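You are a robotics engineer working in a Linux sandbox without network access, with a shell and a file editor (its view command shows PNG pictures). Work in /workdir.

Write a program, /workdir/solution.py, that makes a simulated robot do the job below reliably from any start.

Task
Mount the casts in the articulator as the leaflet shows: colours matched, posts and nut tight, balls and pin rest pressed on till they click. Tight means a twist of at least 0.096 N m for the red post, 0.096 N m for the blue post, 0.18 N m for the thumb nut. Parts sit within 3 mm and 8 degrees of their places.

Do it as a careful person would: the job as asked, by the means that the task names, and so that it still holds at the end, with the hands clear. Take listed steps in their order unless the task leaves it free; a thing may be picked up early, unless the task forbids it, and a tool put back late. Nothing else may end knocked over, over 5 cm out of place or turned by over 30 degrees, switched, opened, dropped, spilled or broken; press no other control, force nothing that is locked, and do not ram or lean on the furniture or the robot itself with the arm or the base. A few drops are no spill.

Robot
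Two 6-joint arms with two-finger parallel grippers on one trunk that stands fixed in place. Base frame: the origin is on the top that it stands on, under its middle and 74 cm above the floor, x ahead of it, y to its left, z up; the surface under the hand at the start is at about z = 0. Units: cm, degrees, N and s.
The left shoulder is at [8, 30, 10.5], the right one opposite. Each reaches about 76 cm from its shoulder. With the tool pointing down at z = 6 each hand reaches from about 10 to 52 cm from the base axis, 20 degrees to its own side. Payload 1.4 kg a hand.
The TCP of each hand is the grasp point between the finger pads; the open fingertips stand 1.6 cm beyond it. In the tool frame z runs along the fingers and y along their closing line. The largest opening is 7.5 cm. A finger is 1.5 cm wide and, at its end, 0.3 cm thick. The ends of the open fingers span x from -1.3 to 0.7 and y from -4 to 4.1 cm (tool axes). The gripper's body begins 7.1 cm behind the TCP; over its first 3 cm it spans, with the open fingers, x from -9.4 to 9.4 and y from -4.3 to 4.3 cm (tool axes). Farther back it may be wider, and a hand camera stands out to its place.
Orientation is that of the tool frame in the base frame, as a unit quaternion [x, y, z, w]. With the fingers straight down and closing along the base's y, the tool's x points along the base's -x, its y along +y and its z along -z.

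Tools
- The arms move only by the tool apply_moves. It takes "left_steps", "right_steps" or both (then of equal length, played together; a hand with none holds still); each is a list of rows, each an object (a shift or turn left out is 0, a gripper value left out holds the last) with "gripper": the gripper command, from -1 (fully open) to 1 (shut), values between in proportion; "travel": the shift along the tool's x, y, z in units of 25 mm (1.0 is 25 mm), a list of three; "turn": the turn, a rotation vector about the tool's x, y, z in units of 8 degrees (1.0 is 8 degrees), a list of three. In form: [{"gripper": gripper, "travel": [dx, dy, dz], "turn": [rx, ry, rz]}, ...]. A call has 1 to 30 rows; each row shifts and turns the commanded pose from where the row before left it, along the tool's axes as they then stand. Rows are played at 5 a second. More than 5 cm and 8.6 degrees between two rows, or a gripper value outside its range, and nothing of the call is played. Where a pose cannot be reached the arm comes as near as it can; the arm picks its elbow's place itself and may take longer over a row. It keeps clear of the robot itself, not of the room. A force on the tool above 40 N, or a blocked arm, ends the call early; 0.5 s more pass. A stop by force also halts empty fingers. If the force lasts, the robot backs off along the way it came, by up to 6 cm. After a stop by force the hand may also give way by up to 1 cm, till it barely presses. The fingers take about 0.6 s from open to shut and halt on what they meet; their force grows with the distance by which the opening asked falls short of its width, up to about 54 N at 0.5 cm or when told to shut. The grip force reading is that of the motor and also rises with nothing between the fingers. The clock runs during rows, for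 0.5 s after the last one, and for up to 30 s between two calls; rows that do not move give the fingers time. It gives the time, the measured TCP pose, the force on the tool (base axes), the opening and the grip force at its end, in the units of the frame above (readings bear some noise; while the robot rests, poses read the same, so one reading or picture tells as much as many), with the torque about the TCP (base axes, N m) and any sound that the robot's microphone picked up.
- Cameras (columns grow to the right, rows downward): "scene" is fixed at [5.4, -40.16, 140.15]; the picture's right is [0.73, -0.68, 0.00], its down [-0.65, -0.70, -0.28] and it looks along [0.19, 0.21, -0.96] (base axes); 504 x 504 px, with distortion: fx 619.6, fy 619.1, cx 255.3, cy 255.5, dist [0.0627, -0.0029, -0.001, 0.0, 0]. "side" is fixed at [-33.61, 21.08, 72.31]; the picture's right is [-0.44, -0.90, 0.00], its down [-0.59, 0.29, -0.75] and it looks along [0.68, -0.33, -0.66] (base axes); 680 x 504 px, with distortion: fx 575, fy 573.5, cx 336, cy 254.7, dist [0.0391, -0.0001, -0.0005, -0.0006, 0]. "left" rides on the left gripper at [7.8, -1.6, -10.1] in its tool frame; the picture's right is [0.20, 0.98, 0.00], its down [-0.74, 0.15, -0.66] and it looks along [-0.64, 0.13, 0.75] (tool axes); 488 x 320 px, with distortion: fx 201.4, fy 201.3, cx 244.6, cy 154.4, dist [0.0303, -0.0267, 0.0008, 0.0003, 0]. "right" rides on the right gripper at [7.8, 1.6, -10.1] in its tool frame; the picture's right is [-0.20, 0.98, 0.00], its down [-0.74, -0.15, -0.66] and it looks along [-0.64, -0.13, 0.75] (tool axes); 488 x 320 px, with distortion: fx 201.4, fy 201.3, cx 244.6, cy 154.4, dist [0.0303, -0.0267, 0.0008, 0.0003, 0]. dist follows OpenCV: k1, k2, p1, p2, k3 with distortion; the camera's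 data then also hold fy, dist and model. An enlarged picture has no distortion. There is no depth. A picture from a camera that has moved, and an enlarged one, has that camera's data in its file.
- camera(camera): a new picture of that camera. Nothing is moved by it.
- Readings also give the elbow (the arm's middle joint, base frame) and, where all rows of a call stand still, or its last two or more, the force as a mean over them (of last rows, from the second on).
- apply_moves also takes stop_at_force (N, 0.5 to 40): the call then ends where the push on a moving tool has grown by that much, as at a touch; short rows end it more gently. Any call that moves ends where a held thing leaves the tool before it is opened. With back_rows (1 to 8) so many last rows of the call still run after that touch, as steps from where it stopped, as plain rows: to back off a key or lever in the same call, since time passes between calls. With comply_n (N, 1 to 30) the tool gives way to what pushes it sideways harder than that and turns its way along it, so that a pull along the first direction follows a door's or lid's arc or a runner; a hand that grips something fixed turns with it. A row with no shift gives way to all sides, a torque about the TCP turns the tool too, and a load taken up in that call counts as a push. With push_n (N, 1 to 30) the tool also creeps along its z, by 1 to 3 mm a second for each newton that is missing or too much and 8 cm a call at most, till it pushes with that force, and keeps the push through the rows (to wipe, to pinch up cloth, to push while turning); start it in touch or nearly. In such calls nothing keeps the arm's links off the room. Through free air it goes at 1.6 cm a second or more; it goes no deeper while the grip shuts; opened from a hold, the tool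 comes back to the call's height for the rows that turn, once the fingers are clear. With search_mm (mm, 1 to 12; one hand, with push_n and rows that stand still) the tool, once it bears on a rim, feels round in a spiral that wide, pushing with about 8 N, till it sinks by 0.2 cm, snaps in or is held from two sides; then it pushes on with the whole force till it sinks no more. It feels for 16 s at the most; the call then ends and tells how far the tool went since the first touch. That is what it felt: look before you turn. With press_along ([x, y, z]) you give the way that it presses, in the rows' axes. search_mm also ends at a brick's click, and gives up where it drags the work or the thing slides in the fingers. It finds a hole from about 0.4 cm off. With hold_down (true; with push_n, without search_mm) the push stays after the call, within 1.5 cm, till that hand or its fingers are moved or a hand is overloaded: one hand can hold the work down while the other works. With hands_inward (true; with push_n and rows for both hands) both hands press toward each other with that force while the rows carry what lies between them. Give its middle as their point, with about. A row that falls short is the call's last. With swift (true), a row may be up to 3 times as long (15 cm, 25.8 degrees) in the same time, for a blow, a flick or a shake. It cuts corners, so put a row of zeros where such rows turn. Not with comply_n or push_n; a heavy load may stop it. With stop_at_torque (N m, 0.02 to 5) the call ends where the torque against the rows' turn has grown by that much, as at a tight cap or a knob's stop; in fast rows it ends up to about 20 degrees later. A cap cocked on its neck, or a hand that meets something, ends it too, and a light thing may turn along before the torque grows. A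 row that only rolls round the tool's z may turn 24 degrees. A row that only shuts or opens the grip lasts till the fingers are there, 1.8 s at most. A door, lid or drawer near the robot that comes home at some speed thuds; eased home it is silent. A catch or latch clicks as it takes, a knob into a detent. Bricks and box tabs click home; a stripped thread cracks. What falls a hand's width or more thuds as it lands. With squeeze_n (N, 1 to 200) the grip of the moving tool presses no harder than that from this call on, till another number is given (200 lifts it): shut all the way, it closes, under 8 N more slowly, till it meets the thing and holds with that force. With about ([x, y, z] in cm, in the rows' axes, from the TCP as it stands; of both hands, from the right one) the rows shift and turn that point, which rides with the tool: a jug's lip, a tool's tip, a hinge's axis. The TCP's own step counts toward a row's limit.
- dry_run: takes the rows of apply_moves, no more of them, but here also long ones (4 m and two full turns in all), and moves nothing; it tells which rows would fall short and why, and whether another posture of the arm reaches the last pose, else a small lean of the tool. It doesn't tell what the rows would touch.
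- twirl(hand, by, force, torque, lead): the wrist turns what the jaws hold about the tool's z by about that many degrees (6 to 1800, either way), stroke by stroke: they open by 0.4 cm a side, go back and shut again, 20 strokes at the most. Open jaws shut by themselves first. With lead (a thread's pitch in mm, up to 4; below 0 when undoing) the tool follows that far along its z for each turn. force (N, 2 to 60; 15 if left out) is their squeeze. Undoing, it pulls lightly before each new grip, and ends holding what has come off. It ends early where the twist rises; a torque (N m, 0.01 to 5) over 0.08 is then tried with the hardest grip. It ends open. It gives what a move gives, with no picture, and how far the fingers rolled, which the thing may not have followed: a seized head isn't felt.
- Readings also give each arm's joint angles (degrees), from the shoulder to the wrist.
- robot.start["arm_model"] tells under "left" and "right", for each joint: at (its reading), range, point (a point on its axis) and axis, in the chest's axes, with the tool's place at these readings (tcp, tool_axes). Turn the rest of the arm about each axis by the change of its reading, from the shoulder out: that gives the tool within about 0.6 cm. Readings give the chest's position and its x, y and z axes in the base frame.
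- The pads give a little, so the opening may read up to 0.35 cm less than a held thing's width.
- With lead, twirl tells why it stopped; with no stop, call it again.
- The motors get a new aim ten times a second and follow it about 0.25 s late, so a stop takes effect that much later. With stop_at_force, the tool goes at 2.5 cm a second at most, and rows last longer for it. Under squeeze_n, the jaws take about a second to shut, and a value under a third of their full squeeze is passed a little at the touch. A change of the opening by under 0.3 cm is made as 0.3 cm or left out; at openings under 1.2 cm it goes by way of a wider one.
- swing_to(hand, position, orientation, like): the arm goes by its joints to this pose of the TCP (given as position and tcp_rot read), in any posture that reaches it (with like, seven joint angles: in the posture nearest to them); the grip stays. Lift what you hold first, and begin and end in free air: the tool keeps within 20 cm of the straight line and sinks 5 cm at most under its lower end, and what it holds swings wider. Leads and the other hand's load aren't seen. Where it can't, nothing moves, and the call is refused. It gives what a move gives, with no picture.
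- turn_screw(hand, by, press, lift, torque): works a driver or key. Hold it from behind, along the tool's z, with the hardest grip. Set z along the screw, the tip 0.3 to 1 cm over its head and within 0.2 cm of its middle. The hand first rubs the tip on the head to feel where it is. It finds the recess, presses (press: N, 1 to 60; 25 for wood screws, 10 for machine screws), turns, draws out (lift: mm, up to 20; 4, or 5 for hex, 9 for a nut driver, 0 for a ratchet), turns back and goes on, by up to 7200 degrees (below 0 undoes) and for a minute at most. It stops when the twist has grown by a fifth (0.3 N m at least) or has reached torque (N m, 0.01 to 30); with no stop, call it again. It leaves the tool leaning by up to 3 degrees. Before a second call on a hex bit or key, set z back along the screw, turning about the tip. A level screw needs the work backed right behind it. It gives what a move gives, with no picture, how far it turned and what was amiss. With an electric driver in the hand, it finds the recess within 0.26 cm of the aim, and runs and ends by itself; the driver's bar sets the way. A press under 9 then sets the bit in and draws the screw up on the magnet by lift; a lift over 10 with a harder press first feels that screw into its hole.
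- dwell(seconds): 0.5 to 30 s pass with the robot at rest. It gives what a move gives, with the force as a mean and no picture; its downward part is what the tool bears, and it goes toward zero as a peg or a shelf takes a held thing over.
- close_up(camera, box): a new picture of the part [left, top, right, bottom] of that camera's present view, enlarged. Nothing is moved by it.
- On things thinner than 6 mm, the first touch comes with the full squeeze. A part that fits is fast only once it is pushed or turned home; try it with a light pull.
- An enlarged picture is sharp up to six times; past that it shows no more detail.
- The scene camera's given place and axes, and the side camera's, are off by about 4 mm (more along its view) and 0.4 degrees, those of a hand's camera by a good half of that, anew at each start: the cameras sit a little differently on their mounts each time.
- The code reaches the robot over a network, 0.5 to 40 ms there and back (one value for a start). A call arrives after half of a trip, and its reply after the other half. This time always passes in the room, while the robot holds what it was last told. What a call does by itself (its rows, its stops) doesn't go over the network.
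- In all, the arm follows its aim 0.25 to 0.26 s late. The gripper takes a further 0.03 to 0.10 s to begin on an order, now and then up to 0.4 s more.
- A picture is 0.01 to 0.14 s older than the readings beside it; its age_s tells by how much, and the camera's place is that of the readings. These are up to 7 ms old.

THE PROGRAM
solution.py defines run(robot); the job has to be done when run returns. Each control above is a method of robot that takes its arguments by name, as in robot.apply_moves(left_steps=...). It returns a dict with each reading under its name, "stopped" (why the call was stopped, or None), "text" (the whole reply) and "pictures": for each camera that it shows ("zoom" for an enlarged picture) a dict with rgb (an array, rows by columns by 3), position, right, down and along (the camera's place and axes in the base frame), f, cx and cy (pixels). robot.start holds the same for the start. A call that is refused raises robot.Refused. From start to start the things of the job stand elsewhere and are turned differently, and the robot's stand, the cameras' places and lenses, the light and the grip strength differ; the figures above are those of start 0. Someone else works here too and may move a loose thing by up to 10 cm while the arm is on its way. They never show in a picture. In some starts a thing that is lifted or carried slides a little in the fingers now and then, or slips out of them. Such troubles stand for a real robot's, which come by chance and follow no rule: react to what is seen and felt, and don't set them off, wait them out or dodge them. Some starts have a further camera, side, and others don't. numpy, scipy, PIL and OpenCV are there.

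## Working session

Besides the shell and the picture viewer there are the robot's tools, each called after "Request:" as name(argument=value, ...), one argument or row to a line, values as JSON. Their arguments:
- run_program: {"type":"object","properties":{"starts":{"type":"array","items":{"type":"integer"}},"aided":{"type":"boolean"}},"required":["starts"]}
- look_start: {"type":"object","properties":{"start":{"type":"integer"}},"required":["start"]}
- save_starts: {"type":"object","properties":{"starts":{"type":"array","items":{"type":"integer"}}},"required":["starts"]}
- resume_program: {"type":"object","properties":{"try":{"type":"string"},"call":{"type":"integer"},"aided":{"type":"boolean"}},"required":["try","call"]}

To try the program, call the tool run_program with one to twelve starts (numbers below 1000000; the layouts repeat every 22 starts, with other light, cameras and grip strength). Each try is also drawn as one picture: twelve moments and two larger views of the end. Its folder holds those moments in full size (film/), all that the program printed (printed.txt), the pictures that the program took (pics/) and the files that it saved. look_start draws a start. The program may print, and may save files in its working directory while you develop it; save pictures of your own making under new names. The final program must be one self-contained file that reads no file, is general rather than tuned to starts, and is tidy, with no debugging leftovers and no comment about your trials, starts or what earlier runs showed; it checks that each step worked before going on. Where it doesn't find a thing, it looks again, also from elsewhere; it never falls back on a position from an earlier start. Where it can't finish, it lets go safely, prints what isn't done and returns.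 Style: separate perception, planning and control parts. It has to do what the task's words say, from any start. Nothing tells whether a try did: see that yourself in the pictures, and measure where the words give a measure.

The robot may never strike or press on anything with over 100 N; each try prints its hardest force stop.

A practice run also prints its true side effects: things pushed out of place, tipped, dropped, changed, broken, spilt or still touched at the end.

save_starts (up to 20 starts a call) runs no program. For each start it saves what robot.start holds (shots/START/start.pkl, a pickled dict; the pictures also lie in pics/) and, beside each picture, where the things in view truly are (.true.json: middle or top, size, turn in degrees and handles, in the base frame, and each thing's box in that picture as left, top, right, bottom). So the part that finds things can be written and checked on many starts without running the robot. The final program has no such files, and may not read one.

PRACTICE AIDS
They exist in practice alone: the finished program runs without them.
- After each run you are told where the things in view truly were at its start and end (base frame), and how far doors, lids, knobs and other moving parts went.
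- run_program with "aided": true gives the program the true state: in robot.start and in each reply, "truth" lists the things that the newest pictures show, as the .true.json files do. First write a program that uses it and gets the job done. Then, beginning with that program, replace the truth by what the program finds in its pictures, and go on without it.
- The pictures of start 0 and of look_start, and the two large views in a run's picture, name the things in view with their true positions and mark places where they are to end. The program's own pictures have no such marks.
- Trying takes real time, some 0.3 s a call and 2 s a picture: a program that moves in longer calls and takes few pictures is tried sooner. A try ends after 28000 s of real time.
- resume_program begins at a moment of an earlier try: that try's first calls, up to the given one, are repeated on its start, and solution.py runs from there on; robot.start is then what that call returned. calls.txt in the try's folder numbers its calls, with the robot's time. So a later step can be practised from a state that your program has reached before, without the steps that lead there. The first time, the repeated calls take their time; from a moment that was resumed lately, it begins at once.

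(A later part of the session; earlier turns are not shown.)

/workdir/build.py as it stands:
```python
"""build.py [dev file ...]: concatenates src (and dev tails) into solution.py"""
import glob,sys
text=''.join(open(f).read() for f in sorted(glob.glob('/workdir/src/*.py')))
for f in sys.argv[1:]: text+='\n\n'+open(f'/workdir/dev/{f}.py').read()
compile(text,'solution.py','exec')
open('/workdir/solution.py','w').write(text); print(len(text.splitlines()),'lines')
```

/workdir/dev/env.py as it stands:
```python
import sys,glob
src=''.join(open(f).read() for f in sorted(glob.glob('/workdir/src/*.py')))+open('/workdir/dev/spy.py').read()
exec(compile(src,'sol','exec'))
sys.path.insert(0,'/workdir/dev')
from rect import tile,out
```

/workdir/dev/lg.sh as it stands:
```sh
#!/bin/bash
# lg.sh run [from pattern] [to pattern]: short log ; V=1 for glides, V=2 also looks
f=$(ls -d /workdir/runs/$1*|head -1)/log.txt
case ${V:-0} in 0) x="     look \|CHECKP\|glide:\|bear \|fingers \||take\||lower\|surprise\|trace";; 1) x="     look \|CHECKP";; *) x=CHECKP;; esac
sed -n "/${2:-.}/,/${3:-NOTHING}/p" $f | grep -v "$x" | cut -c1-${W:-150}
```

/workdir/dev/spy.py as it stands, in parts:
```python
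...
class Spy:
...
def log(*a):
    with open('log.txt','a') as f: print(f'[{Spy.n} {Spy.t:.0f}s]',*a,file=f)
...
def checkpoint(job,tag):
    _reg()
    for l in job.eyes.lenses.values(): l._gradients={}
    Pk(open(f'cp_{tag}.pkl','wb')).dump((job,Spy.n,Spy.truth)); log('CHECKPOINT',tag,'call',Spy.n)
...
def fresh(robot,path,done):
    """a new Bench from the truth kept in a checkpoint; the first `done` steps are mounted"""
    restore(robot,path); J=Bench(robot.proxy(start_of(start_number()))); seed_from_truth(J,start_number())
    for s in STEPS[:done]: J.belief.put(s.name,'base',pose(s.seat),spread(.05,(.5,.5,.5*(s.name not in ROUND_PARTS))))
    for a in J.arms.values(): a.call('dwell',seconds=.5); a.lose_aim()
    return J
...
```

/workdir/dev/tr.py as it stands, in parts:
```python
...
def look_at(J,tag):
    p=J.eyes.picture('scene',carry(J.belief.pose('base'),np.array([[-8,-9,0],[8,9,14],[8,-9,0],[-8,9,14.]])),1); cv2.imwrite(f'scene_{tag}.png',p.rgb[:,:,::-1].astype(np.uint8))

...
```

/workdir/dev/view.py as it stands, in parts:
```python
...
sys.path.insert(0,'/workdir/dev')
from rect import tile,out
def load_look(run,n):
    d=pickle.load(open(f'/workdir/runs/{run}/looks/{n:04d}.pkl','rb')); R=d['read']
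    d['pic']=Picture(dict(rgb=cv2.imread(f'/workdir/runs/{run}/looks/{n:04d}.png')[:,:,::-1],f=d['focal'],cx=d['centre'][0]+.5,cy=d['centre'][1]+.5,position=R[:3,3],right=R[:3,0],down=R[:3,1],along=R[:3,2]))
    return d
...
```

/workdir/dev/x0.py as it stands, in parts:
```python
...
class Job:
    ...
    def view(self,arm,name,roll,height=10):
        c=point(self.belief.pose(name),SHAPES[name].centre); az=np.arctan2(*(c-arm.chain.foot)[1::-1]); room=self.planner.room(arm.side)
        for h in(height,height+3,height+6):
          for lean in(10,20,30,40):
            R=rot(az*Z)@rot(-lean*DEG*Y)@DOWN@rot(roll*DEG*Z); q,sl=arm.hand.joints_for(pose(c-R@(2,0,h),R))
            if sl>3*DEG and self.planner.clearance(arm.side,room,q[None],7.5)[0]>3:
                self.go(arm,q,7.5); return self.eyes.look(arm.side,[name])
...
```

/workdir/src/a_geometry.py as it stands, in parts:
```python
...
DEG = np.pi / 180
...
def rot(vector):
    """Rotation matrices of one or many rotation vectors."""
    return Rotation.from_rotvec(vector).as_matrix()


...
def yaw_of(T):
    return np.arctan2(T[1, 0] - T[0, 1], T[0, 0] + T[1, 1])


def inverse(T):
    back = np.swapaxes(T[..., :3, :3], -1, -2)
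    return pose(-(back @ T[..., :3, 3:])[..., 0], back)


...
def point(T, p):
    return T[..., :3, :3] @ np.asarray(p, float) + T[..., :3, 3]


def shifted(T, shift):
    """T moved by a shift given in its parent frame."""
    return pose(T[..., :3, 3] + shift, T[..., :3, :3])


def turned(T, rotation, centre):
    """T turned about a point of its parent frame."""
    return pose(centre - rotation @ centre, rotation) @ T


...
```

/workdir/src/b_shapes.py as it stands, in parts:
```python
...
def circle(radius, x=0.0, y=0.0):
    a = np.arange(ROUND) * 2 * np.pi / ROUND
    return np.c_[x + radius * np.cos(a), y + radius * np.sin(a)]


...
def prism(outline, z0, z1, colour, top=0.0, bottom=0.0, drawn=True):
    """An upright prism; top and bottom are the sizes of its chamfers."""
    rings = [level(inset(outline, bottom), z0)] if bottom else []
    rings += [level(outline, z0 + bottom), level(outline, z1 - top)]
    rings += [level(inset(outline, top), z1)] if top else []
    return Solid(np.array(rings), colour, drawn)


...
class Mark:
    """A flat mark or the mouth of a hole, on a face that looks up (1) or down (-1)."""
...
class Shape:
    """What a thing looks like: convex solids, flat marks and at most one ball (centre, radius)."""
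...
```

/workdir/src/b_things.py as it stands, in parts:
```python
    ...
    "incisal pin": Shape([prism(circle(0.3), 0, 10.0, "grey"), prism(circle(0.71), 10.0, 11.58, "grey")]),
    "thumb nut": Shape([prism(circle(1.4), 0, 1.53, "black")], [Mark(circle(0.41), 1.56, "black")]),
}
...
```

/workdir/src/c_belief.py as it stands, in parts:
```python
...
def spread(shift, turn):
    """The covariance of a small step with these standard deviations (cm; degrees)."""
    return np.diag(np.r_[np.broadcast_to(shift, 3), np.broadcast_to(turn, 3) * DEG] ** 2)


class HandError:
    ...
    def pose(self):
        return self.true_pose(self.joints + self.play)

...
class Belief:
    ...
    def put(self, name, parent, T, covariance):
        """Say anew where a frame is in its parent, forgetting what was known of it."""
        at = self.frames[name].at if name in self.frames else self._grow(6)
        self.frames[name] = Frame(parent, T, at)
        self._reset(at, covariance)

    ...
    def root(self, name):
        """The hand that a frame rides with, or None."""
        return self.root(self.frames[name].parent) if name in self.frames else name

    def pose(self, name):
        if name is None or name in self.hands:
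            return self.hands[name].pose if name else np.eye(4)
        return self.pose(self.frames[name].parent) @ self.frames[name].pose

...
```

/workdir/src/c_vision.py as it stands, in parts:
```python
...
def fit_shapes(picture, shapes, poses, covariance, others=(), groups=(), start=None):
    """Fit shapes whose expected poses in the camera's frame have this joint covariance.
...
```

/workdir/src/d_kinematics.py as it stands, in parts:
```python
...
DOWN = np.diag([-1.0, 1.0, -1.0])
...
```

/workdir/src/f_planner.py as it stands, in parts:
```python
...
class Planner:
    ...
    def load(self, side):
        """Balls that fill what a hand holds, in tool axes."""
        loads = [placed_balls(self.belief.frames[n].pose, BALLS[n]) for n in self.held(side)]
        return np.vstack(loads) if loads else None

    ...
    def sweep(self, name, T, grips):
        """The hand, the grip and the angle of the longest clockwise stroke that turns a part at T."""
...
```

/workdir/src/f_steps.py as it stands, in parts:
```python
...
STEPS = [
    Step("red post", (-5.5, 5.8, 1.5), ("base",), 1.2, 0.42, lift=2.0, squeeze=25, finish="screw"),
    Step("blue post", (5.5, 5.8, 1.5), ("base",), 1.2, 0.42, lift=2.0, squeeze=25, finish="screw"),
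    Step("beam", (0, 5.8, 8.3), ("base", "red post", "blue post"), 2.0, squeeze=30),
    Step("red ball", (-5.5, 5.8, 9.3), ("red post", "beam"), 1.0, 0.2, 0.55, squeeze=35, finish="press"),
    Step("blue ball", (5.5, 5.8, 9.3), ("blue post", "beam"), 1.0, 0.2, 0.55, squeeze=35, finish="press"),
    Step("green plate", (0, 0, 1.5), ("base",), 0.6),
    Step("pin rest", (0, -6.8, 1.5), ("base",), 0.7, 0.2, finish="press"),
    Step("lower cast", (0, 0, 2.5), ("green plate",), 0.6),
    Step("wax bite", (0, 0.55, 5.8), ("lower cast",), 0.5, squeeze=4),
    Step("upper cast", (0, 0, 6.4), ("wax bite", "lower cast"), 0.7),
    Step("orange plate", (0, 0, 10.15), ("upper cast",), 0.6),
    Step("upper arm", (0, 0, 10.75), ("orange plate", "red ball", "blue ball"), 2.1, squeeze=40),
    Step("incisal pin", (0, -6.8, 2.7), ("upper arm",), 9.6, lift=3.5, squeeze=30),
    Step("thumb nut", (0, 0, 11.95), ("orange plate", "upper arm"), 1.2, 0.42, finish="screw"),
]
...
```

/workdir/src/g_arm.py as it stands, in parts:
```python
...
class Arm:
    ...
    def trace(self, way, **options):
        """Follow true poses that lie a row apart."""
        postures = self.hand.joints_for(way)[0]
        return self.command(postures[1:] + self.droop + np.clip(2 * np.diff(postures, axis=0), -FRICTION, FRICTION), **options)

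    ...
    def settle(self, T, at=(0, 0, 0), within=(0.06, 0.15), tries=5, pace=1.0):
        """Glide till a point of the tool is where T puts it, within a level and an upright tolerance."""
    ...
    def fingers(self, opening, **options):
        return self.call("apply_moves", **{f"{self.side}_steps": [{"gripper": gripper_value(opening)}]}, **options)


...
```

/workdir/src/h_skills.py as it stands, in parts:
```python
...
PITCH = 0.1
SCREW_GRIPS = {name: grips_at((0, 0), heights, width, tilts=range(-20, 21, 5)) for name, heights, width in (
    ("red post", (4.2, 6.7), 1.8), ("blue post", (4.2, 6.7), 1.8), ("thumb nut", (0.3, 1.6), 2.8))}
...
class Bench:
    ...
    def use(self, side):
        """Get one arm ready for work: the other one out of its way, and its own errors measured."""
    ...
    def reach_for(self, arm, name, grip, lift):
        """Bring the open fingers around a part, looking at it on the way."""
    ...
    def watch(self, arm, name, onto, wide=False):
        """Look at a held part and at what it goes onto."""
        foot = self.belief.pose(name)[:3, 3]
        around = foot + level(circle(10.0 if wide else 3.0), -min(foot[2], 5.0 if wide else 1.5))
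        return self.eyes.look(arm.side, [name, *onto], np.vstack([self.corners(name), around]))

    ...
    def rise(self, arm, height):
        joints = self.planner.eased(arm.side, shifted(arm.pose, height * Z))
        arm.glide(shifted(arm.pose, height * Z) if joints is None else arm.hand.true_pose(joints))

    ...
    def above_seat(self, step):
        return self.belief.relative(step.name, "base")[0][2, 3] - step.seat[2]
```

```bash
cd /workdir && V=2 W=170 dev/lg.sh 025 "mount thumb" | head -60; grep -h -A12 '"thumb nut"' shots/16/pics/*scene*.true.json | tr -d ' \n' | head -c 600
```

```text
[687 801s] mount thumb nut
[687 801s]    plan [leg(right grip(tilt -10) [19.01 -3.17 11.95] c2.7)]
[688 805s] |calibrate right
[690 809s]     look r base m0.58 l49 d0.19
[692 815s]     look r base m0.61 l9 d0.29
[694 819s]     look r base m0.82 l77 d0.24
[694 819s]    cal [ 0.06 -0.23  0.01] [-0.11 -0.14 -0.12 -0.08 -0.07  0.19 -0.78  0.16] mount [ 7.84  1.57 -9.98]
[694 819s] |take right thumb nut grip(tilt -10) 1.50
[696 824s]     look r thumb nut m0.61 l13 d0.62
[698 827s]     look r thumb nut m0.67 l16 d0.32
[700 828s]     look r thumb nut m0.70 l16 d0.24
[702 829s]     look r thumb nut m0.73 l15 d0.19
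[702 829s]   truth thumb nut [40.2, -44.1, 0.8] yaw -70.0 tilt 0 [0.0, 1.6] belief [ 40.24 -44.18   0.77] yaw -70.0 tilt 0.0
[703 830s]    fingers 2.76 19.9 {'squeeze_n': 20.0}
[705 831s]     look r thumb nut m0.54 l11 d0.09
[705 831s]    in hand [-0.22  0.01 -0.25 -0.35  0.46  0.17]
[705 831s] |lower right thumb nut .
[707 836s]     look r upper arm m0.92 l62 d0.13 | orange plate m0.77 l21 d0.12 | thumb nut m0.50 l16 d0.09 | base m0.00 l0 d0.12
[709 840s]     look r upper arm m0.86 l96 d0.07 | orange plate m0.80 l15 d0.09 | thumb nut m0.55 l15 d0.06 | base m0.00 l0 d0.06
[711 844s]     look r upper arm m0.78 l17 d0.05 | orange plate m0.67 l15 d0.12 | thumb nut m0.54 l16 d0.32 | base m0.00 l0 d0.04
[712 844s]      surprise upper arm as scene sees it 26
[712 844s]     look s upper arm m0.83 l41 d0.08 | orange plate m0.00 l0 d0.01 | thumb nut m0.00 l0 d0.01 | base m0.81 l81 d0.13
[712 844s]    = thumb nut: true xy [0.15 0.03] z [13.4, 15.1] yaw -112 tilt 1 | belief [ 0.1  -0.03  1.57] yaw -111.3 tilt 0.5
[713 848s]    glide: miss [-0.04  0.02  0.06] F [-0.6 -0.8  1.4] (12.6, 1)
[714 848s]     look r upper arm m0.91 l17 d0.13 | orange plate m0.65 l15 d0.17 | thumb nut m0.55 l15 d0.25 | base m0.00 l0 d0.03
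[715 851s]    glide: miss [-0.02 -0.01  0.57] F [-1.1 -3.   2.1] (12.6, 1)
[716 851s]     look r upper arm m0.92 l17 d0.05 | orange plate m0.73 l12 d0.13 | thumb nut m0.55 l15 d0.31 | base m0.00 l0 d0.04
[717 855s]    glide: miss [0.03 0.06 0.51] F [-0.5 -2.8  2.3] (12.6, 1)
[718 855s]     look r upper arm m0.91 l16 d0.08 | orange plate m0.66 l15 d0.14 | thumb nut m0.55 l15 d0.30 | base m0.00 l0 d0.06
[719 858s]    glide: miss [ 0.   -0.01  0.49] F [-0.5 -3.2  2.2] (12.6, 1)
[720 858s]     look r upper arm m0.90 l17 d0.08 | orange plate m0.66 l15 d0.12 | thumb nut m0.55 l15 d0.33 | base m0.00 l0 d0.01
[720 858s]    sank to 0.75 [0. 0. 0.] true 12.6 1
[721 862s]    glide: miss [-0.01 -0.14 -0.16] F [ 1.2  2.7 -0.5] (13.3, 1)
[725 864s]      surprise upper arm as right sees it 58
[725 864s]      surprise orange plate as right sees it 33
[725 864s]     look r upper arm m0.76 l11 d0.44 | orange plate m0.69 l15 d0.60 | thumb nut m0.56 l15 d0.39 | base m0.00 l0 d0.16
[726 864s]      surprise upper arm as scene sees it 117
[726 864s]     look s upper arm m0.82 l40 d0.75 | orange plate m0.00 l0 d0.13 | thumb nut m0.00 l0 d0.13 | base m0.81 l80 d0.11
[726 864s]    = thumb nut: true xy [0.15 0.03] z [13.1, 14.7] yaw -112 tilt 2 | belief [ 0.02 -0.01  1.24] yaw -111.8 tilt 0.2
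[727 867s]    glide: miss [0.01 0.07 0.13] F [2.9 1.8 1.7] (12.6, 1)
[728 867s]     look r upper arm m0.86 l16 d0.14 | orange plate m0.69 l15 d0.18 | thumb nut m0.55 l15 d0.26 | base m0.00 l0 d0.04
[729 871s]    glide: miss [-0.03  0.03  0.61] F [1.2 2.5 3.6] (12.6, 1)
[730 871s]     look r upper arm m0.90 l17 d0.09 | orange plate m0.63 l15 d0.16 | thumb nut m0.55 l15 d0.24 | base m0.00 l0 d0.03
[731 874s]    glide: miss [0.   0.01 0.44] F [1.6 1.9 5. ] (12.6, 1)
[732 874s]     look r upper arm m0.92 l17 d0.08 | orange plate m0.82 l11 d0.08 | thumb nut m0.56 l15 d0.38 | base m0.00 l0 d0.01
[733 878s]    glide: miss [0.01 0.02 0.48] F [ 0.4 -0.4  2.1] (12.6, 1)
[734 878s]     look r upper arm m0.91 l17 d0.05 | orange plate m0.63 l15 d0.11 | thumb nut m0.56 l15 d0.27 | base m0.00 l0 d0.01
[734 878s]    sank to 0.73 [0. 0. 0.] true 12.6 1
[735 881s]    glide: miss [-0.06 -0.11 -0.02] F [-1.5 -4.  -5.5] (13.4, 1)
[738 882s]      surprise upper arm as right sees it 24
[738 882s]      surprise orange plate as right sees it 98
[738 882s]     look r upper arm m0.73 l11 d0.37 | orange plate m0.69 l15 d0.76 | thumb nut m0.57 l15 d0.38 | base m0.00 l0 d0.23
[739 882s]      surprise upper arm as scene sees it 192
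[739 882s]     look s upper arm m0.73 l40 d0.64 | orange plate m0.00 l0 d0.08 | thumb nut m0.00 l0 d0.08 | base m0.81 l79 d0.18
[739 882s]    = thumb nut: true xy [ 0.32 -0.1 ] z [13.3, 15.0] yaw -112 tilt 2 | belief [ 0.14 -0.17  1.42] yaw -111.7 tilt 0.1
[740 886s]    glide: miss [-0.05 -0.    0.11] F [ 0.6  1.9 -0.1] (12.7, 1)
[741 886s]     look r upper arm m0.87 l16 d0.17 | orange plate m0.70 l15 d0.13 | thumb nut m0.56 l15 d0.23 | base m0.00 l0 d0.05
[742 890s]    glide: miss [-0.   -0.01  0.6 ] F [1.5 1.5 3.5] (12.6, 1)
[743 890s]     look r upper arm m0.90 l18 d0.10 | orange plate m0.80 l11 d0.07 | thumb nut m0.54 l15 d0.54 | base m0.00 l0 d0.02
[744 893s]    glide: miss [-0.01 -0.01  0.47] F [-0.3 -2.1 -0.9] (12.6, 1)
{"time_s":0.0,"things":[{"name":"articulatorbase","centre":[19.6,-3.1,1.4],"size":[14.8,16.3,2.7],"yaw":102.0,"tilt":0,"foot_top_z":[0.0,2.7],"box":[231,258,308,326]},{"name":"crossbeam","centre":[31.6,15.5,0.5],"size":[13.6,2.2,1.0],"yaw":-85.0,"tilt":0,"foot_top_z":[0.0,1.0],"box":[152,284,195,335]},{"name":"greenmountingplate","centre":[21.0,-18.6,0.8],"size":[5.6,5.6,1.6],"yaw":132.0,"tilt":0,"foot_top_z":[0.0,1.6],"box":[289,225,312,247]},{"name":"lowercast","centre":[20.6,-29.6,1.9],"size":[6.7,5.7,3.7],"yaw":-117.0,"tilt":0,"foot_top_z":[0.0,3.7],"box":[314,191,342,219]},{"name":"waxbit
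```

```bash
cd /workdir && V=1 W=170 dev/lg.sh 025 "^.*screw thumb" | head -60; ls runs/025_start16; tail -30 runs/025_start16/printed.txt
```

```text
[832 1016s] screw thumb nut
[832 1016s]    sweep [right grip(tilt -5) 3.46]
[834 1020s]      surprise thumb nut as right sees it 55
[834 1020s]      surprise thumb nut as right sees it 51
[834 1020s]      surprise thumb nut as right sees it 43
[834 1020s]      surprise thumb nut as right sees it 31
[836 1023s]      surprise thumb nut as right sees it 52
[838 1026s]      surprise thumb nut as right sees it 46
[840 1029s]      surprise thumb nut as right sees it 47
[840 1029s]   truth thumb nut [19.0, -3.0, 13.4] yaw -8.0 tilt 0 [12.6, 14.2] belief [18.95 -2.75 13.41] yaw -10.5 tilt 9.4
[841 1032s]    fingers 2.79 18.9 {'squeeze_n': 20}
[842 1038s]    trace Tz 0.09 w 2.7
[843 1039s]    fingers 4.12 0.0 {}
[844 1044s]    trace Tz -0.03 w 4.12
[845 1044s]      surprise thumb nut as right sees it 35
[845 1044s]      surprise thumb nut as right sees it 32
[845 1044s]      surprise thumb nut as right sees it 27
[846 1046s]    fingers 2.73 19.2 {'squeeze_n': 20}
[847 1052s]    trace Tz 0.07 w 2.73
[848 1053s]    fingers 4.15 0.0 {}
[849 1058s]    trace Tz -0.03 w 4.15
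[852 1061s]    fingers 2.73 18.7 {'squeeze_n': 20}
[853 1067s]    trace Tz 0.04 w 2.73
[854 1068s]    fingers 4.12 0.0 {}
[855 1073s]    trace Tz -0.04 w 4.12
[857 1075s]    fingers 2.76 19.9 {'squeeze_n': 20}
[858 1081s]    trace Tz 0.1 w 2.76
[859 1082s]    fingers 4.15 0.0 {}
[860 1087s]    trace Tz -0.07 w 4.15
[863 1090s]    fingers 2.73 19.3 {'squeeze_n': 20}
[864 1095s]    trace Tz 0.02 w 2.73
[865 1096s]    fingers 4.12 0.0 {}
[866 1102s]    trace Tz -0.08 w 4.12
[869 1104s]    fingers 2.76 20.0 {'squeeze_n': 20}
[870 1110s]    trace Tz 0.07 w 2.76
[871 1112s]    fingers 4.15 0.1 {}
[872 1117s]    trace Tz -0.08 w 4.15
[875 1119s]    fingers 2.7 50.6 {'squeeze_n': 200}
[876 1125s]    trace Tz 0.06 w 2.7
[877 1126s]    fingers 4.09 0.1 {}
[878 1132s]    trace Tz -0.05 w 4.09
[881 1134s]    fingers 2.7 51.0 {'squeeze_n': 200}
[882 1139s]    trace Tz 0.08 w 2.7
[883 1140s]    fingers 4.12 0.0 {}
[884 1146s]    trace Tz -0.04 w 4.12
[887 1148s]    = thumb nut: true xy [-0.15  0.1 ] z [12.2, 13.8] yaw 113 tilt 0 | belief [0.11 0.08 0.29] yaw -111.0 tilt 3.9
calls.txt
cp_f13.pkl
cp_m11.pkl
cp_m12.pkl
cp_m13.pkl
film
film.png
lag.txt
log.txt
looks
pics
printed.txt
scene_11.png
scene_12.png
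scene_13.png
solution.py
```

```bash
cd /workdir && python3 dev/view.py 025_start16 696,698,702,705,834,838 3 raw; tail -5 runs/025_start16/calls.txt; python3 - <<'E'
import pickle,glob
exec(open('/workdir/dev/env.py').read().replace("from rect import tile,out",""))
for f in sorted(glob.glob('/workdir/runs/025_start16/looks/08[3-9]*.pkl')):
    d=pickle.load(open(f,'rb')); t=d['truth']
    print(f[-8:-4],*[f"{n[:7]} {t[n]['yaw']:.0f}" for n in('base','green plate','lower cast','wax bite','upper cast','orange plate','upper arm','thumb nut')],t['thumb nut']['foot_top_z'],t['upper arm']['foot_top_z'],t['orange plate']['foot_top_z'])
E
```

```text
884 1145.6 s apply_moves
885 1145.6 s close_up
886 1146.6 s apply_moves
887 1147.7 s apply_moves
888 1147.7 s close_up
0832 base 102 green p 102 lower c 102 wax bit 102 upper c 103 orange  104 upper a 102 thumb n -8 [12.6, 14.2] [10.8, 12.5] [10.1, 13.2]
0834 base 102 green p 102 lower c 102 wax bit 102 upper c 103 orange  104 upper a 102 thumb n -8 [12.6, 14.2] [10.8, 12.5] [10.1, 13.2]
0836 base 102 green p 102 lower c 102 wax bit 102 upper c 103 orange  104 upper a 102 thumb n -8 [12.6, 14.2] [10.8, 12.5] [10.1, 13.2]
0838 base 102 green p 102 lower c 102 wax bit 102 upper c 103 orange  104 upper a 102 thumb n -8 [12.6, 14.2] [10.8, 12.5] [10.1, 13.2]
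0840 base 102 green p 102 lower c 102 wax bit 102 upper c 103 orange  104 upper a 102 thumb n -8 [12.6, 14.2] [10.8, 12.5] [10.1, 13.2]
0845 base 102 green p 101 lower c 100 wax bit 98 upper c 96 orange  94 upper a 101 thumb n 157 [12.6, 14.2] [10.8, 12.5] [10.1, 13.1]
0850 base 102 green p 101 lower c 99 wax bit 96 upper c 94 orange  92 upper a 101 thumb n -41 [12.5, 14.1] [10.8, 12.5] [10.1, 13.2]
0856 base 102 green p 100 lower c 99 wax bit 96 upper c 93 orange  92 upper a 101 thumb n 121 [12.5, 14.1] [10.8, 12.5] [10.1, 13.2]
0861 base 102 green p 100 lower c 98 wax bit 95 upper c 93 orange  91 upper a 101 thumb n -77 [12.4, 14.0] [10.8, 12.5] [10.1, 13.2]
0867 base 102 green p 100 lower c 98 wax bit 95 upper c 92 orange  91 upper a 101 thumb n 86 [12.4, 14.0] [10.8, 12.5] [10.1, 13.2]
0873 base 102 green p 100 lower c 98 wax bit 95 upper c 92 orange  90 upper a 102 thumb n -111 [12.3, 13.9] [10.8, 12.5] [10.1, 13.2]
0879 base 102 green p 100 lower c 98 wax bit 95 upper c 92 orange  91 upper a 101 thumb n 52 [12.3, 13.9] [10.8, 12.5] [10.1, 13.2]
0885 base 102 green p 100 lower c 98 wax bit 95 upper c 92 orange  90 upper a 101 thumb n -145 [12.2, 13.8] [10.8, 12.5] [10.1, 13.2]
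```

View /workdir/pics/m1.png

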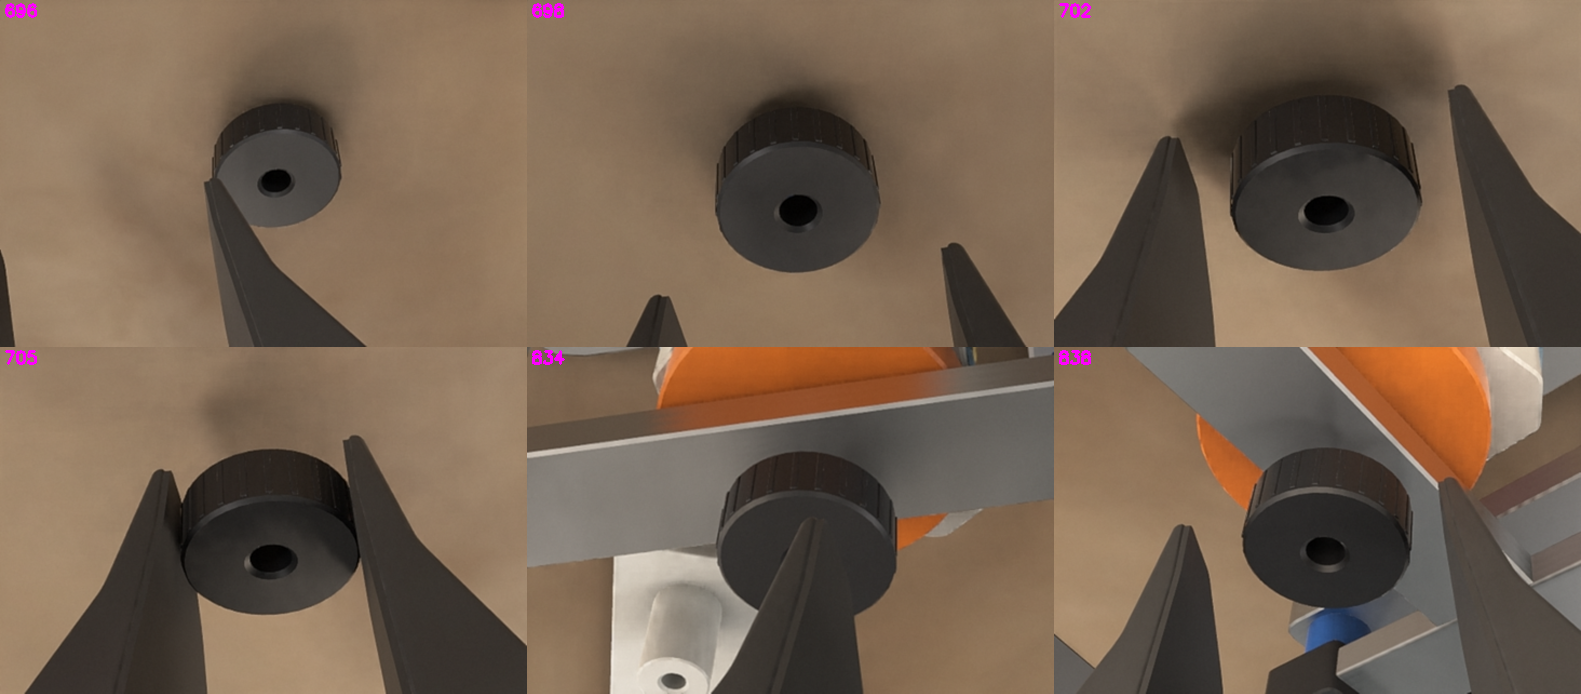

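```bash
cd /workdir && cat dev/dims.py | head -60
```

```text
D=dict(
 base=dict(h=1.2,ch=.1,bw=7.4,by0=4.0,by1=7.4,br=.7,tw=3.2,ty0=-8.9,ty1=4.5,tr=1.1,sx=5.5,sy=5.7,sr=.3,sh=2.7,sc=.06,disc=1.3,py=-6.8,pr=.5,ph=1.9,pc=.12,kb=1.3,kf=.85,ky1=1.0,ky0=-.85,kh=.6,kc=.15),
 beam=dict(l=6.8,w=1.1,r=.45,h=1.0,ch=.06,hx=5.5,hr=.55),
 post=dict(r=.9,h=6.8,ch=.05,pr=.42,top=8.8,pc=.12),
 ball=dict(r=.9,h=1.4,ch=.08,br=.65,bz=1.95,hr=.55),
 rest=dict(r=1.5,h=1.2,ch=.05,dr=.5),
 nut=dict(r=1.4,h=1.6,ch=.05,hr=.42),
 green=dict(r=2.8,h=1.0,ch=.05,kb=1.3,kf=.85,ky1=1.0,ky0=-.85,kh=.6,kc=.15,tw=.4,ty1=-1.75,ty0=-2.45),
 orange=dict(r=2.8,h=1.0,ch=.05,sr=.3,sh=3.0,sc=.06,tw=.4,ty1=-1.75,ty0=-2.45),
 lower=dict(x0=1.35,y0=-3.3,x1=2.8,y1=-1.6,x2=3.35,y2=1.4,x3=2.65,y3=2.4,h1=1.1,h2=2.2,ch=.08,i=.1),
 upper=dict(x0=1.35,y0=-3.3,x1=2.8,y1=-1.6,x2=3.35,y2=1.4,x3=2.65,y3=2.4,h0=1.5,h1=2.6,h2=3.7,ch=.08,i=.1,kb=1.3,kf=.85,ky1=1.0,ky0=-.85,kh=.6,kc=.15),
 wax=dict(y0=-2.9,x1=1.55,y1=-2.55,x2=2.8,y2=-1.3,x3=3.3,y3=1.15,x4=2.95,y4=1.5,y5=2.35,h=1.05,rim=.25),
 arm=dict(bh=1.5,bz=.5,w=1.2,y0=-5.7,y1=4.5,h=1.0,z0=0.,by0=4.5,by1=6.9,bx=4.2,cx0=4.2,cx1=6.8,cy0=4.4,cy1=7.0,chh=1.6,cr=.2,ry=-6.8,rr=1.1,rh=1.6,hr=.42,rhr=.4),
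 pin=dict(r=.25,hr=.7,hz=9.9,top=11.6,ch=.08),
 board=dict(l=7.5,w=2.4,h=.8,tx=5.1,tr=1.1,th=4.2,hr=.45),
)
def key(d,z,c): return prism(mirrored((d['kf'],d['ky0']),(d['kb'],d['ky1'])),z,z+d['kh'],c,top=d['kc'])
def tri(d): return Mark(mirrored((0,d['ty0']),(d['tw'],d['ty1'])),d['h'],'white')
def cast(d): return mirrored(*[(d[f'x{i}'],d[f'y{i}']) for i in range(4)])
def make(n,d=None,colour='red'):
    d=d or D[n]
    if n=='base':
        return Shape([prism(rectangle(-d['bw'],d['bw'],d['by0'],d['by1'],d['br']),.3,d['h'],'grey',d['ch'],.1),
          prism(rectangle(-d['tw'],d['tw'],d['ty0'],d['ty1'],d['tr']),.3,d['h'],'grey',d['ch'],.1),key(d,d['h'],'grey'),
          prism(circle(d['pr'],0,d['py']),d['h'],d['ph'],'grey',d['pc'])]+[prism(circle(d['sr'],s*d['sx'],d['sy']),d['h'],d['sh'],'grey',d['sc']) for s in(-1,1)],
          [Mark(circle(d['disc'],s*d['sx'],d['sy']),d['h'],c) for s,c in((-1,'red'),(1,'blue'))])
    if n=='beam': return Shape([prism(rectangle(-d['l'],d['l'],-d['w'],d['w'],d['r']),0,d['h'],'grey',d['ch'])],[Mark(circle(d['hr'],s*d['hx']),d['h'],'black') for s in(-1,1)])
    if n=='post': return Shape([prism(circle(d['r']),0,d['h'],colour,d['ch']),prism(circle(d['pr']),d['h'],d['top'],'grey',d['pc'])])
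    if n=='ball': return Shape([prism(circle(d['r']),0,d['h'],colour,d['ch'],d['ch'])],[Mark(circle(d['hr']),0,colour,-1)],(np.array([0,0,d['bz']]),d['br']))
    if n=='rest': return Shape([prism(circle(d['r']),0,d['h'],'white',d['ch'])],[Mark(circle(d['dr']),d['h'],'grey')])
    if n=='nut': return Shape([prism(circle(d['r']),0,d['h'],'black',d['ch'])],[Mark(circle(d['hr']),d['h'],'black')])
    if n=='green': return Shape([prism(circle(d['r']),0,d['h'],'green',d['ch']),key(d,d['h'],'green')],[tri(d)])
    if n=='orange': return Shape([prism(circle(d['r']),0,d['h'],'orange',d['ch']),prism(circle(d['sr']),d['h'],d['sh'],'grey',d['sc'])],[tri(d)])
    if n=='lower':
        return Shape([prism(inset(cast(d),d['i']),0,d['h1'],'white'),prism(cast(d),d['h1'],d['h2'],'yellow',d['ch']),prism(TEETH,d['h2']-.01,3.75,'yellow',drawn=False)])
    if n=='upper':
        return Shape([prism(TEETH,-.05,d['h0']+.01,'slate',drawn=False),prism(cast(d),d['h0'],d['h1'],'slate'),prism(inset(cast(d),d['i']),d['h1'],d['h2'],'white',d['ch']),key(d,d['h2'],'white')])
    if n=='wax':
        o=mirrored((0,d['y0']),*[(d[f'x{i}'],d[f'y{i}']) for i in range(1,5)],(0,d['y5']))
        return Shape([prism(o,0,d['h'],'pink')],[Mark(inset(o,d['rim']),d['h'],'pink')])
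    if n=='arm':
        return Shape([prism(rectangle(-d['w'],d['w'],d['y0'],d['by0']),d['z0'],d['h'],'grey'),prism(rectangle(-d['cx0'],d['cx0'],d['by0'],d['by1']),d['bz'],d['bh'],'grey'),
           prism(circle(d['rr'],0,d['ry']),0,d['rh'],'grey')]+[prism(rectangle(*sorted((s*d['cx0'],s*d['cx1'])),d['cy0'],d['cy1'],d['cr']),0,d['chh'],'black') for s in(-1,1)],
           [Mark(circle(d['hr']),d['h'],'black'),Mark(circle(d['rhr'],0,d['ry']),d['rh'],'black')])
    if n=='pin': return Shape([prism(circle(d['r']),0,d['hz'],'grey'),prism(circle(d['hr']),d['hz'],d['top'],'grey',d['ch'])])
    if n=='board': return Shape([prism(rectangle(-d['l'],d['l'],-d['w'],d['w']),0,d['h'],'white'),prism(circle(d['tr'],d['tx']),d['h'],d['th'],'white')],[Mark(circle(d['hr'],d['tx']),d['th'],'grey')])
TEETH=mirrored((.8,-2.1),(2.0,-1.2),(2.7,.2),(3.1,1.7),(2.8,2.2))
NAMES={'articulator base':'base','cross beam':'beam','green mounting plate':'green','lower cast':'lower','wax bite':'wax','upper cast':'upper','orange mounting plate':'orange','upper arm':'arm','incisal pin':'pin','red post':'post','blue post':'post','red hinge ball':'ball','blue hinge ball':'ball','pin rest':'rest','thumb nut':'nut','parts board':'board'}
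def truth_pose(t,shape):
    R=rot(t['yaw']*DEG*Z)
    if t['tilt']>45: R=R@rot(90*DEG*Y)
    return pose(np.array(t['centre'])-R@shape.centre,R)
```

```bash
cd /workdir && cat > dev/t10.py <<'E'
import sys; sys.argv=sys.argv[:1]
exec(open('/workdir/dev/view.py').read().split("if __name__")[0])
run='025_start16'
L=[load_look(run,n) for n in (696,698,700,702,705,707,709,834,836,838,845,861)]
def ev(shape):
    out=[]
    for d in L:
        b=pickle.loads(d['state'])[0]; fr=d['camera']+' camera'
        T=d['after']['thumb nut']; 
        # upright as the table says
        C=b.pose(fr); W=C@T
        if b.root('thumb nut') is None: W=pose(point(W,(0,0,1.2))-(0,0,1.2)); T=inverse(C)@W
        f=fit_shapes(d['pic'],[shape],[T],spread(.3,1.0),d['hands'],[[0]])[0]
        out.append((f.match,(C@f.pose)[2,3]))
    return np.array(out)
for z0 in (.3,.4,.5,.6):
  for r,ch in ((1.38,.1),(1.38,0),(1.4,.14)):
    for hr in (.3,.42):
        s=Shape([prism(circle(r),z0,1.6 if ch else 1.52,'black',ch),prism(circle(.8),0,z0,'black')],[Mark(circle(hr),1.6 if hr>.35 else 1.5,'black')])
        o=ev(s); print(z0,r,ch,hr,'%.3f'%o[:,0].mean(),o[:,1])
E
cd dev && python3 t10.py
```

```text
0.3 1.38 0.1 0.3 0.548 [-0.07  0.68  0.37  0.31  1.65 15.79 13.86 13.23 13.2  13.07 13.01 12.84]
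0.3 1.38 0.1 0.42 0.561 [-0.04  0.65  0.43  0.29  1.75 15.79 13.84 13.23 13.2  13.08 12.98 12.81]
0.3 1.38 0 0.3 0.664 [-0.26  0.28  0.05 -0.01  1.44 15.73 13.8  12.71 12.61 12.62 12.58 12.42]
0.3 1.38 0 0.42 0.650 [-0.32  0.12 -0.05 -0.03  1.44 15.7  13.77 12.71 12.6  12.62 12.58 12.42]
0.3 1.4 0.14 0.3 0.503 [-0.13  0.26  0.46  0.34  1.5  15.73 13.83 12.56 12.68 12.63 13.   12.81]
0.3 1.4 0.14 0.42 0.530 [-0.05  0.37  0.11  0.28  1.51 15.81 13.86 12.56 12.68 12.78 12.78 12.59]
0.4 1.38 0.1 0.3 0.575 [-0.01  0.69  0.29  0.32  1.74 15.76 13.82 13.21 13.21 13.07 13.   12.84]
0.4 1.38 0.1 0.42 0.577 [-0.04  0.61  0.39  0.37  1.75 15.76 13.81 13.21 13.21 13.08 12.98 12.81]
0.4 1.38 0 0.3 0.786 [-0.17  0.26  0.06  0.04  1.46 15.74 13.8  12.54 12.55 12.6  12.67 12.47]
0.4 1.38 0 0.42 0.788 [-0.24  0.2  -0.03 -0.01  1.46 15.71 13.78 12.54 12.54 12.61 12.57 12.41]
0.4 1.4 0.14 0.3 0.621 [-0.12  0.18  0.16  0.06  1.5  15.76 13.82 12.63 12.64 12.63 12.64 12.45]
0.4 1.4 0.14 0.42 0.592 [-0.12  0.3   0.21  0.3   1.54 15.77 13.82 12.63 12.66 12.74 12.71 12.52]
0.5 1.38 0.1 0.3 0.590 [ 0.12  0.67  0.4   0.4   1.76 15.79 13.86 13.27 13.21 13.08 13.01 12.85]
0.5 1.38 0.1 0.42 0.600 [ 0.    0.55  0.42  0.41  1.74 15.79 13.84 13.27 13.22 13.09 12.98 12.81]
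0.5 1.38 0 0.3 0.850 [-0.13  0.36  0.18  0.17  1.5  15.78 13.86 12.79 12.8  12.8  12.73 12.57]
0.5 1.38 0 0.42 0.861 [-0.26  0.24  0.06  0.1   1.54 15.72 13.8  12.79 12.64 12.71 12.68 12.51]
0.5 1.4 0.14 0.3 0.717 [-0.18  0.24  0.04  0.08  1.52 15.79 13.85 12.6  13.28 12.68 12.68 12.49]
0.5 1.4 0.14 0.42 0.706 [-0.18  0.33  0.2   0.26  1.64 15.81 13.87 12.6  12.73 12.8  12.73 12.55]
0.6 1.38 0.1 0.3 0.717 [ 0.16  0.69  0.42  0.36  1.89 15.87 13.91 13.14 13.22 13.05 12.99 12.81]
0.6 1.38 0.1 0.42 0.745 [ 0.08  0.62  0.39  0.35  1.84 15.84 13.9  13.14 13.2  13.04 12.96 12.79]
0.6 1.38 0 0.3 0.761 [-0.19  0.24 -0.02 -0.03  1.54 15.79 13.85 12.46 12.66 12.63 12.64 12.47]
0.6 1.38 0 0.42 0.684 [-0.33  0.11 -0.1  -0.07  1.45 15.73 13.8  12.46 12.53 12.58 12.6  12.43]
0.6 1.4 0.14 0.3 0.497 [-0.17  0.24  0.5   0.44  1.79 15.82 13.88 12.6  13.34 13.18 13.02 12.85]
0.6 1.4 0.14 0.42 0.603 [-0.19  0.31  0.06  0.31  1.78 15.82 13.89 12.6  13.27 13.04 12.95 12.79]
```

```bash
cd /workdir && python3 - <<'E'
import re
p='src/b_things.py'; s=open(p).read()
s=s.replace('''Shape([prism(circle(1.4), 0, 1.53, "black")], [Mark(circle(0.41), 1.56, "black")])''','''Shape([prism(circle(1.38), 0.55, 1.56, "black"), prism(circle(0.8), 0, 0.55, "black", drawn=False)],
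                       [Mark(circle(0.42), 1.62, "black")])''')
open(p,'w').write(s)
p='src/f_steps.py'; s=open(p).read()
s=s.replace('(0, 0, 10.75)','(0, 0, 10.85)').replace('(0, 0, 11.95), ("orange plate", "upper arm"), 1.2, 0.42','(0, 0, 12.1), ("orange plate", "upper arm"), 1.1, 0.52')
open(p,'w').write(s)
E
cat > dev/x2.py <<'E'
def yaws(tag):
    t=Spy.truth
    log('  ',tag,*[f"{n[:7]} {t[n]['yaw']:.0f}" for n in('base','green plate','lower cast','wax bite','upper cast','orange plate','upper arm','thumb nut')],t['thumb nut']['foot_top_z'],t['upper arm']['foot_top_z'],t['orange plate']['foot_top_z'],t['upper arm']['tilt'])
def run(robot):
    robot=Spy(robot); J=fresh(robot,'/workdir/runs/025_start16/cp_f13.pkl',14)
    step=STEPS[13]; name=step.name
    J.belief.put(name,'base',pose((0,0,12.2)),spread(.1,(.5,.5,0)))
    def axis(): return J.belief.pose("base") @ pose(np.add(step.seat, (0, 0, J.above_seat(step))))
    side, grip, angle = J.planner.sweep(name, axis(), SCREW_GRIPS[name])
    arm = J.use(side)
    J.reach_for(arm, name, replace(grip, pose=inverse(J.belief.pose(name)) @ axis() @ grip.pose), 0.6)
    checkpoint(J,'r')
    for k in range(4):
        arm.fingers(0, squeeze_n=200)
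        fractions = np.linspace(0, 1, int(angle / (8 * DEG)) + 2)
        way = axis() @ pose(np.outer(fractions * angle * PITCH / (2 * np.pi) + 0.08, -Z), rot(np.outer(fractions * angle, -Z))) @ grip.pose
        for a in range(0,len(way)-1,3):
            arm.trace(way[a:a+4]); yaws('hand %.0f'%(yaw_of(arm.pose@DOWN_T)/DEG))
        if k==3: break
        arm.fingers(grip.opening); yaws('open')
        arm.trace(shifted(way[::-1], 0.1 * Z))
        J.watch(arm, name, step.onto)
        arm.settle(axis() @ grip.pose, within=(0.15, 0.15), tries=2)
    T=way[-1]
    for a in range(3,22,3):
        arm.trace(np.array([T,turned(way[-1],rot(a*DEG*Z),axis()[:3,3])])); yaws('back %d hand %.0f'%(a,yaw_of(arm.pose@DOWN_T)/DEG))
    arm.fingers(grip.opening); yaws('open')
    J.rise(arm,2.5); yaws('up'); look_at(J,'end')
DOWN_T=pose(rotation=DOWN)
E
python3 build.py spy tr x2
```

```text
2091 lines
```

Request:
resume_program(
  try="025_start16",
  call=887,
  aided=true,
)

```text
start 16: the program ran to its end; ended at 1243 s after 76 calls; force stops 0; side effects: none; picture: runs/026_start16/film.png
truly, at the start (base frame, cm): articulator base middle [19.6, -3.1, 1.4], turned 102.0 degrees; cross beam middle [31.6, 15.5, 0.5], turned -85.0 degrees; green mounting plate middle [21.0, -18.6, 0.8], turned 132.0 degrees; lower cast middle [20.6, -29.6, 1.9], turned -117.0 degrees; wax bite middle [29.7, -41.5, 0.5], turned 132.0 degrees; upper cast middle [40.8, -10.6, 2.2], turned -45.0 degrees; orange mounting plate middle [41.9, -21.2, 1.5], turned 17.0 degrees; upper arm middle [44.2, 20.0, 0.8], turned -110.0 degrees; incisal pin middle [23.9, 11.1, 7.0], turned -99.0 degrees; red post middle [25.6, 21.3, 5.2], turned -99.0 degrees; red hinge ball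 middle [33.8, -31.8, 0.9], turned 81.0 degrees; blue post middle [24.8, 16.1, 5.2], turned -99.0 degrees; blue hinge ball middle [39.2, 6.5, 0.9], turned -116.0 degrees; pin rest middle [36.3, 42.5, 0.6], turned -133.0 degrees; thumb nut middle [40.2, -44.1, 0.8], turned -70.0 degrees; parts board middle [24.8, 16.1, 2.1], turned -99.0 degrees
truly, at the end (base frame, cm): articulator base middle [19.6, -3.1, 1.4], turned 102.0 degrees; cross beam middle [13.2, -4.4, 8.8], turned -78.0 degrees; green mounting plate middle [18.9, -3.2, 2.3], turned 100.0 degrees; lower cast middle [18.9, -3.2, 4.4], turned 98.0 degrees; wax bite middle [18.4, -3.3, 6.3], turned 96.0 degrees; upper cast middle [18.9, -3.3, 8.6], turned 93.0 degrees; orange mounting plate middle [18.9, -3.3, 11.7], turned 91.0 degrees; upper arm middle [19.3, -3.2, 11.7], turned 102.0 degrees; incisal pin middle [25.6, -1.8, 8.5], turned -114.0 degrees; red post middle [14.4, -9.8, 5.9], turned -40.0 degrees; red hinge ball middle [14.4, -9.8, 10.6], turned -78.0 degrees; blue post middle [12.1, 1.0, 5.9], turned 170.0 degrees; blue hinge ball middle [12.1, 1.0, 10.6], turned 104.0 degrees; pin rest middle [25.6, -1.8, 2.1], turned 135.0 degrees; thumb nut middle [18.9, -3.3, 12.9], turned -41.0 degrees; parts board middle [24.8, 16.1, 2.1], turned -99.0 degrees
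```

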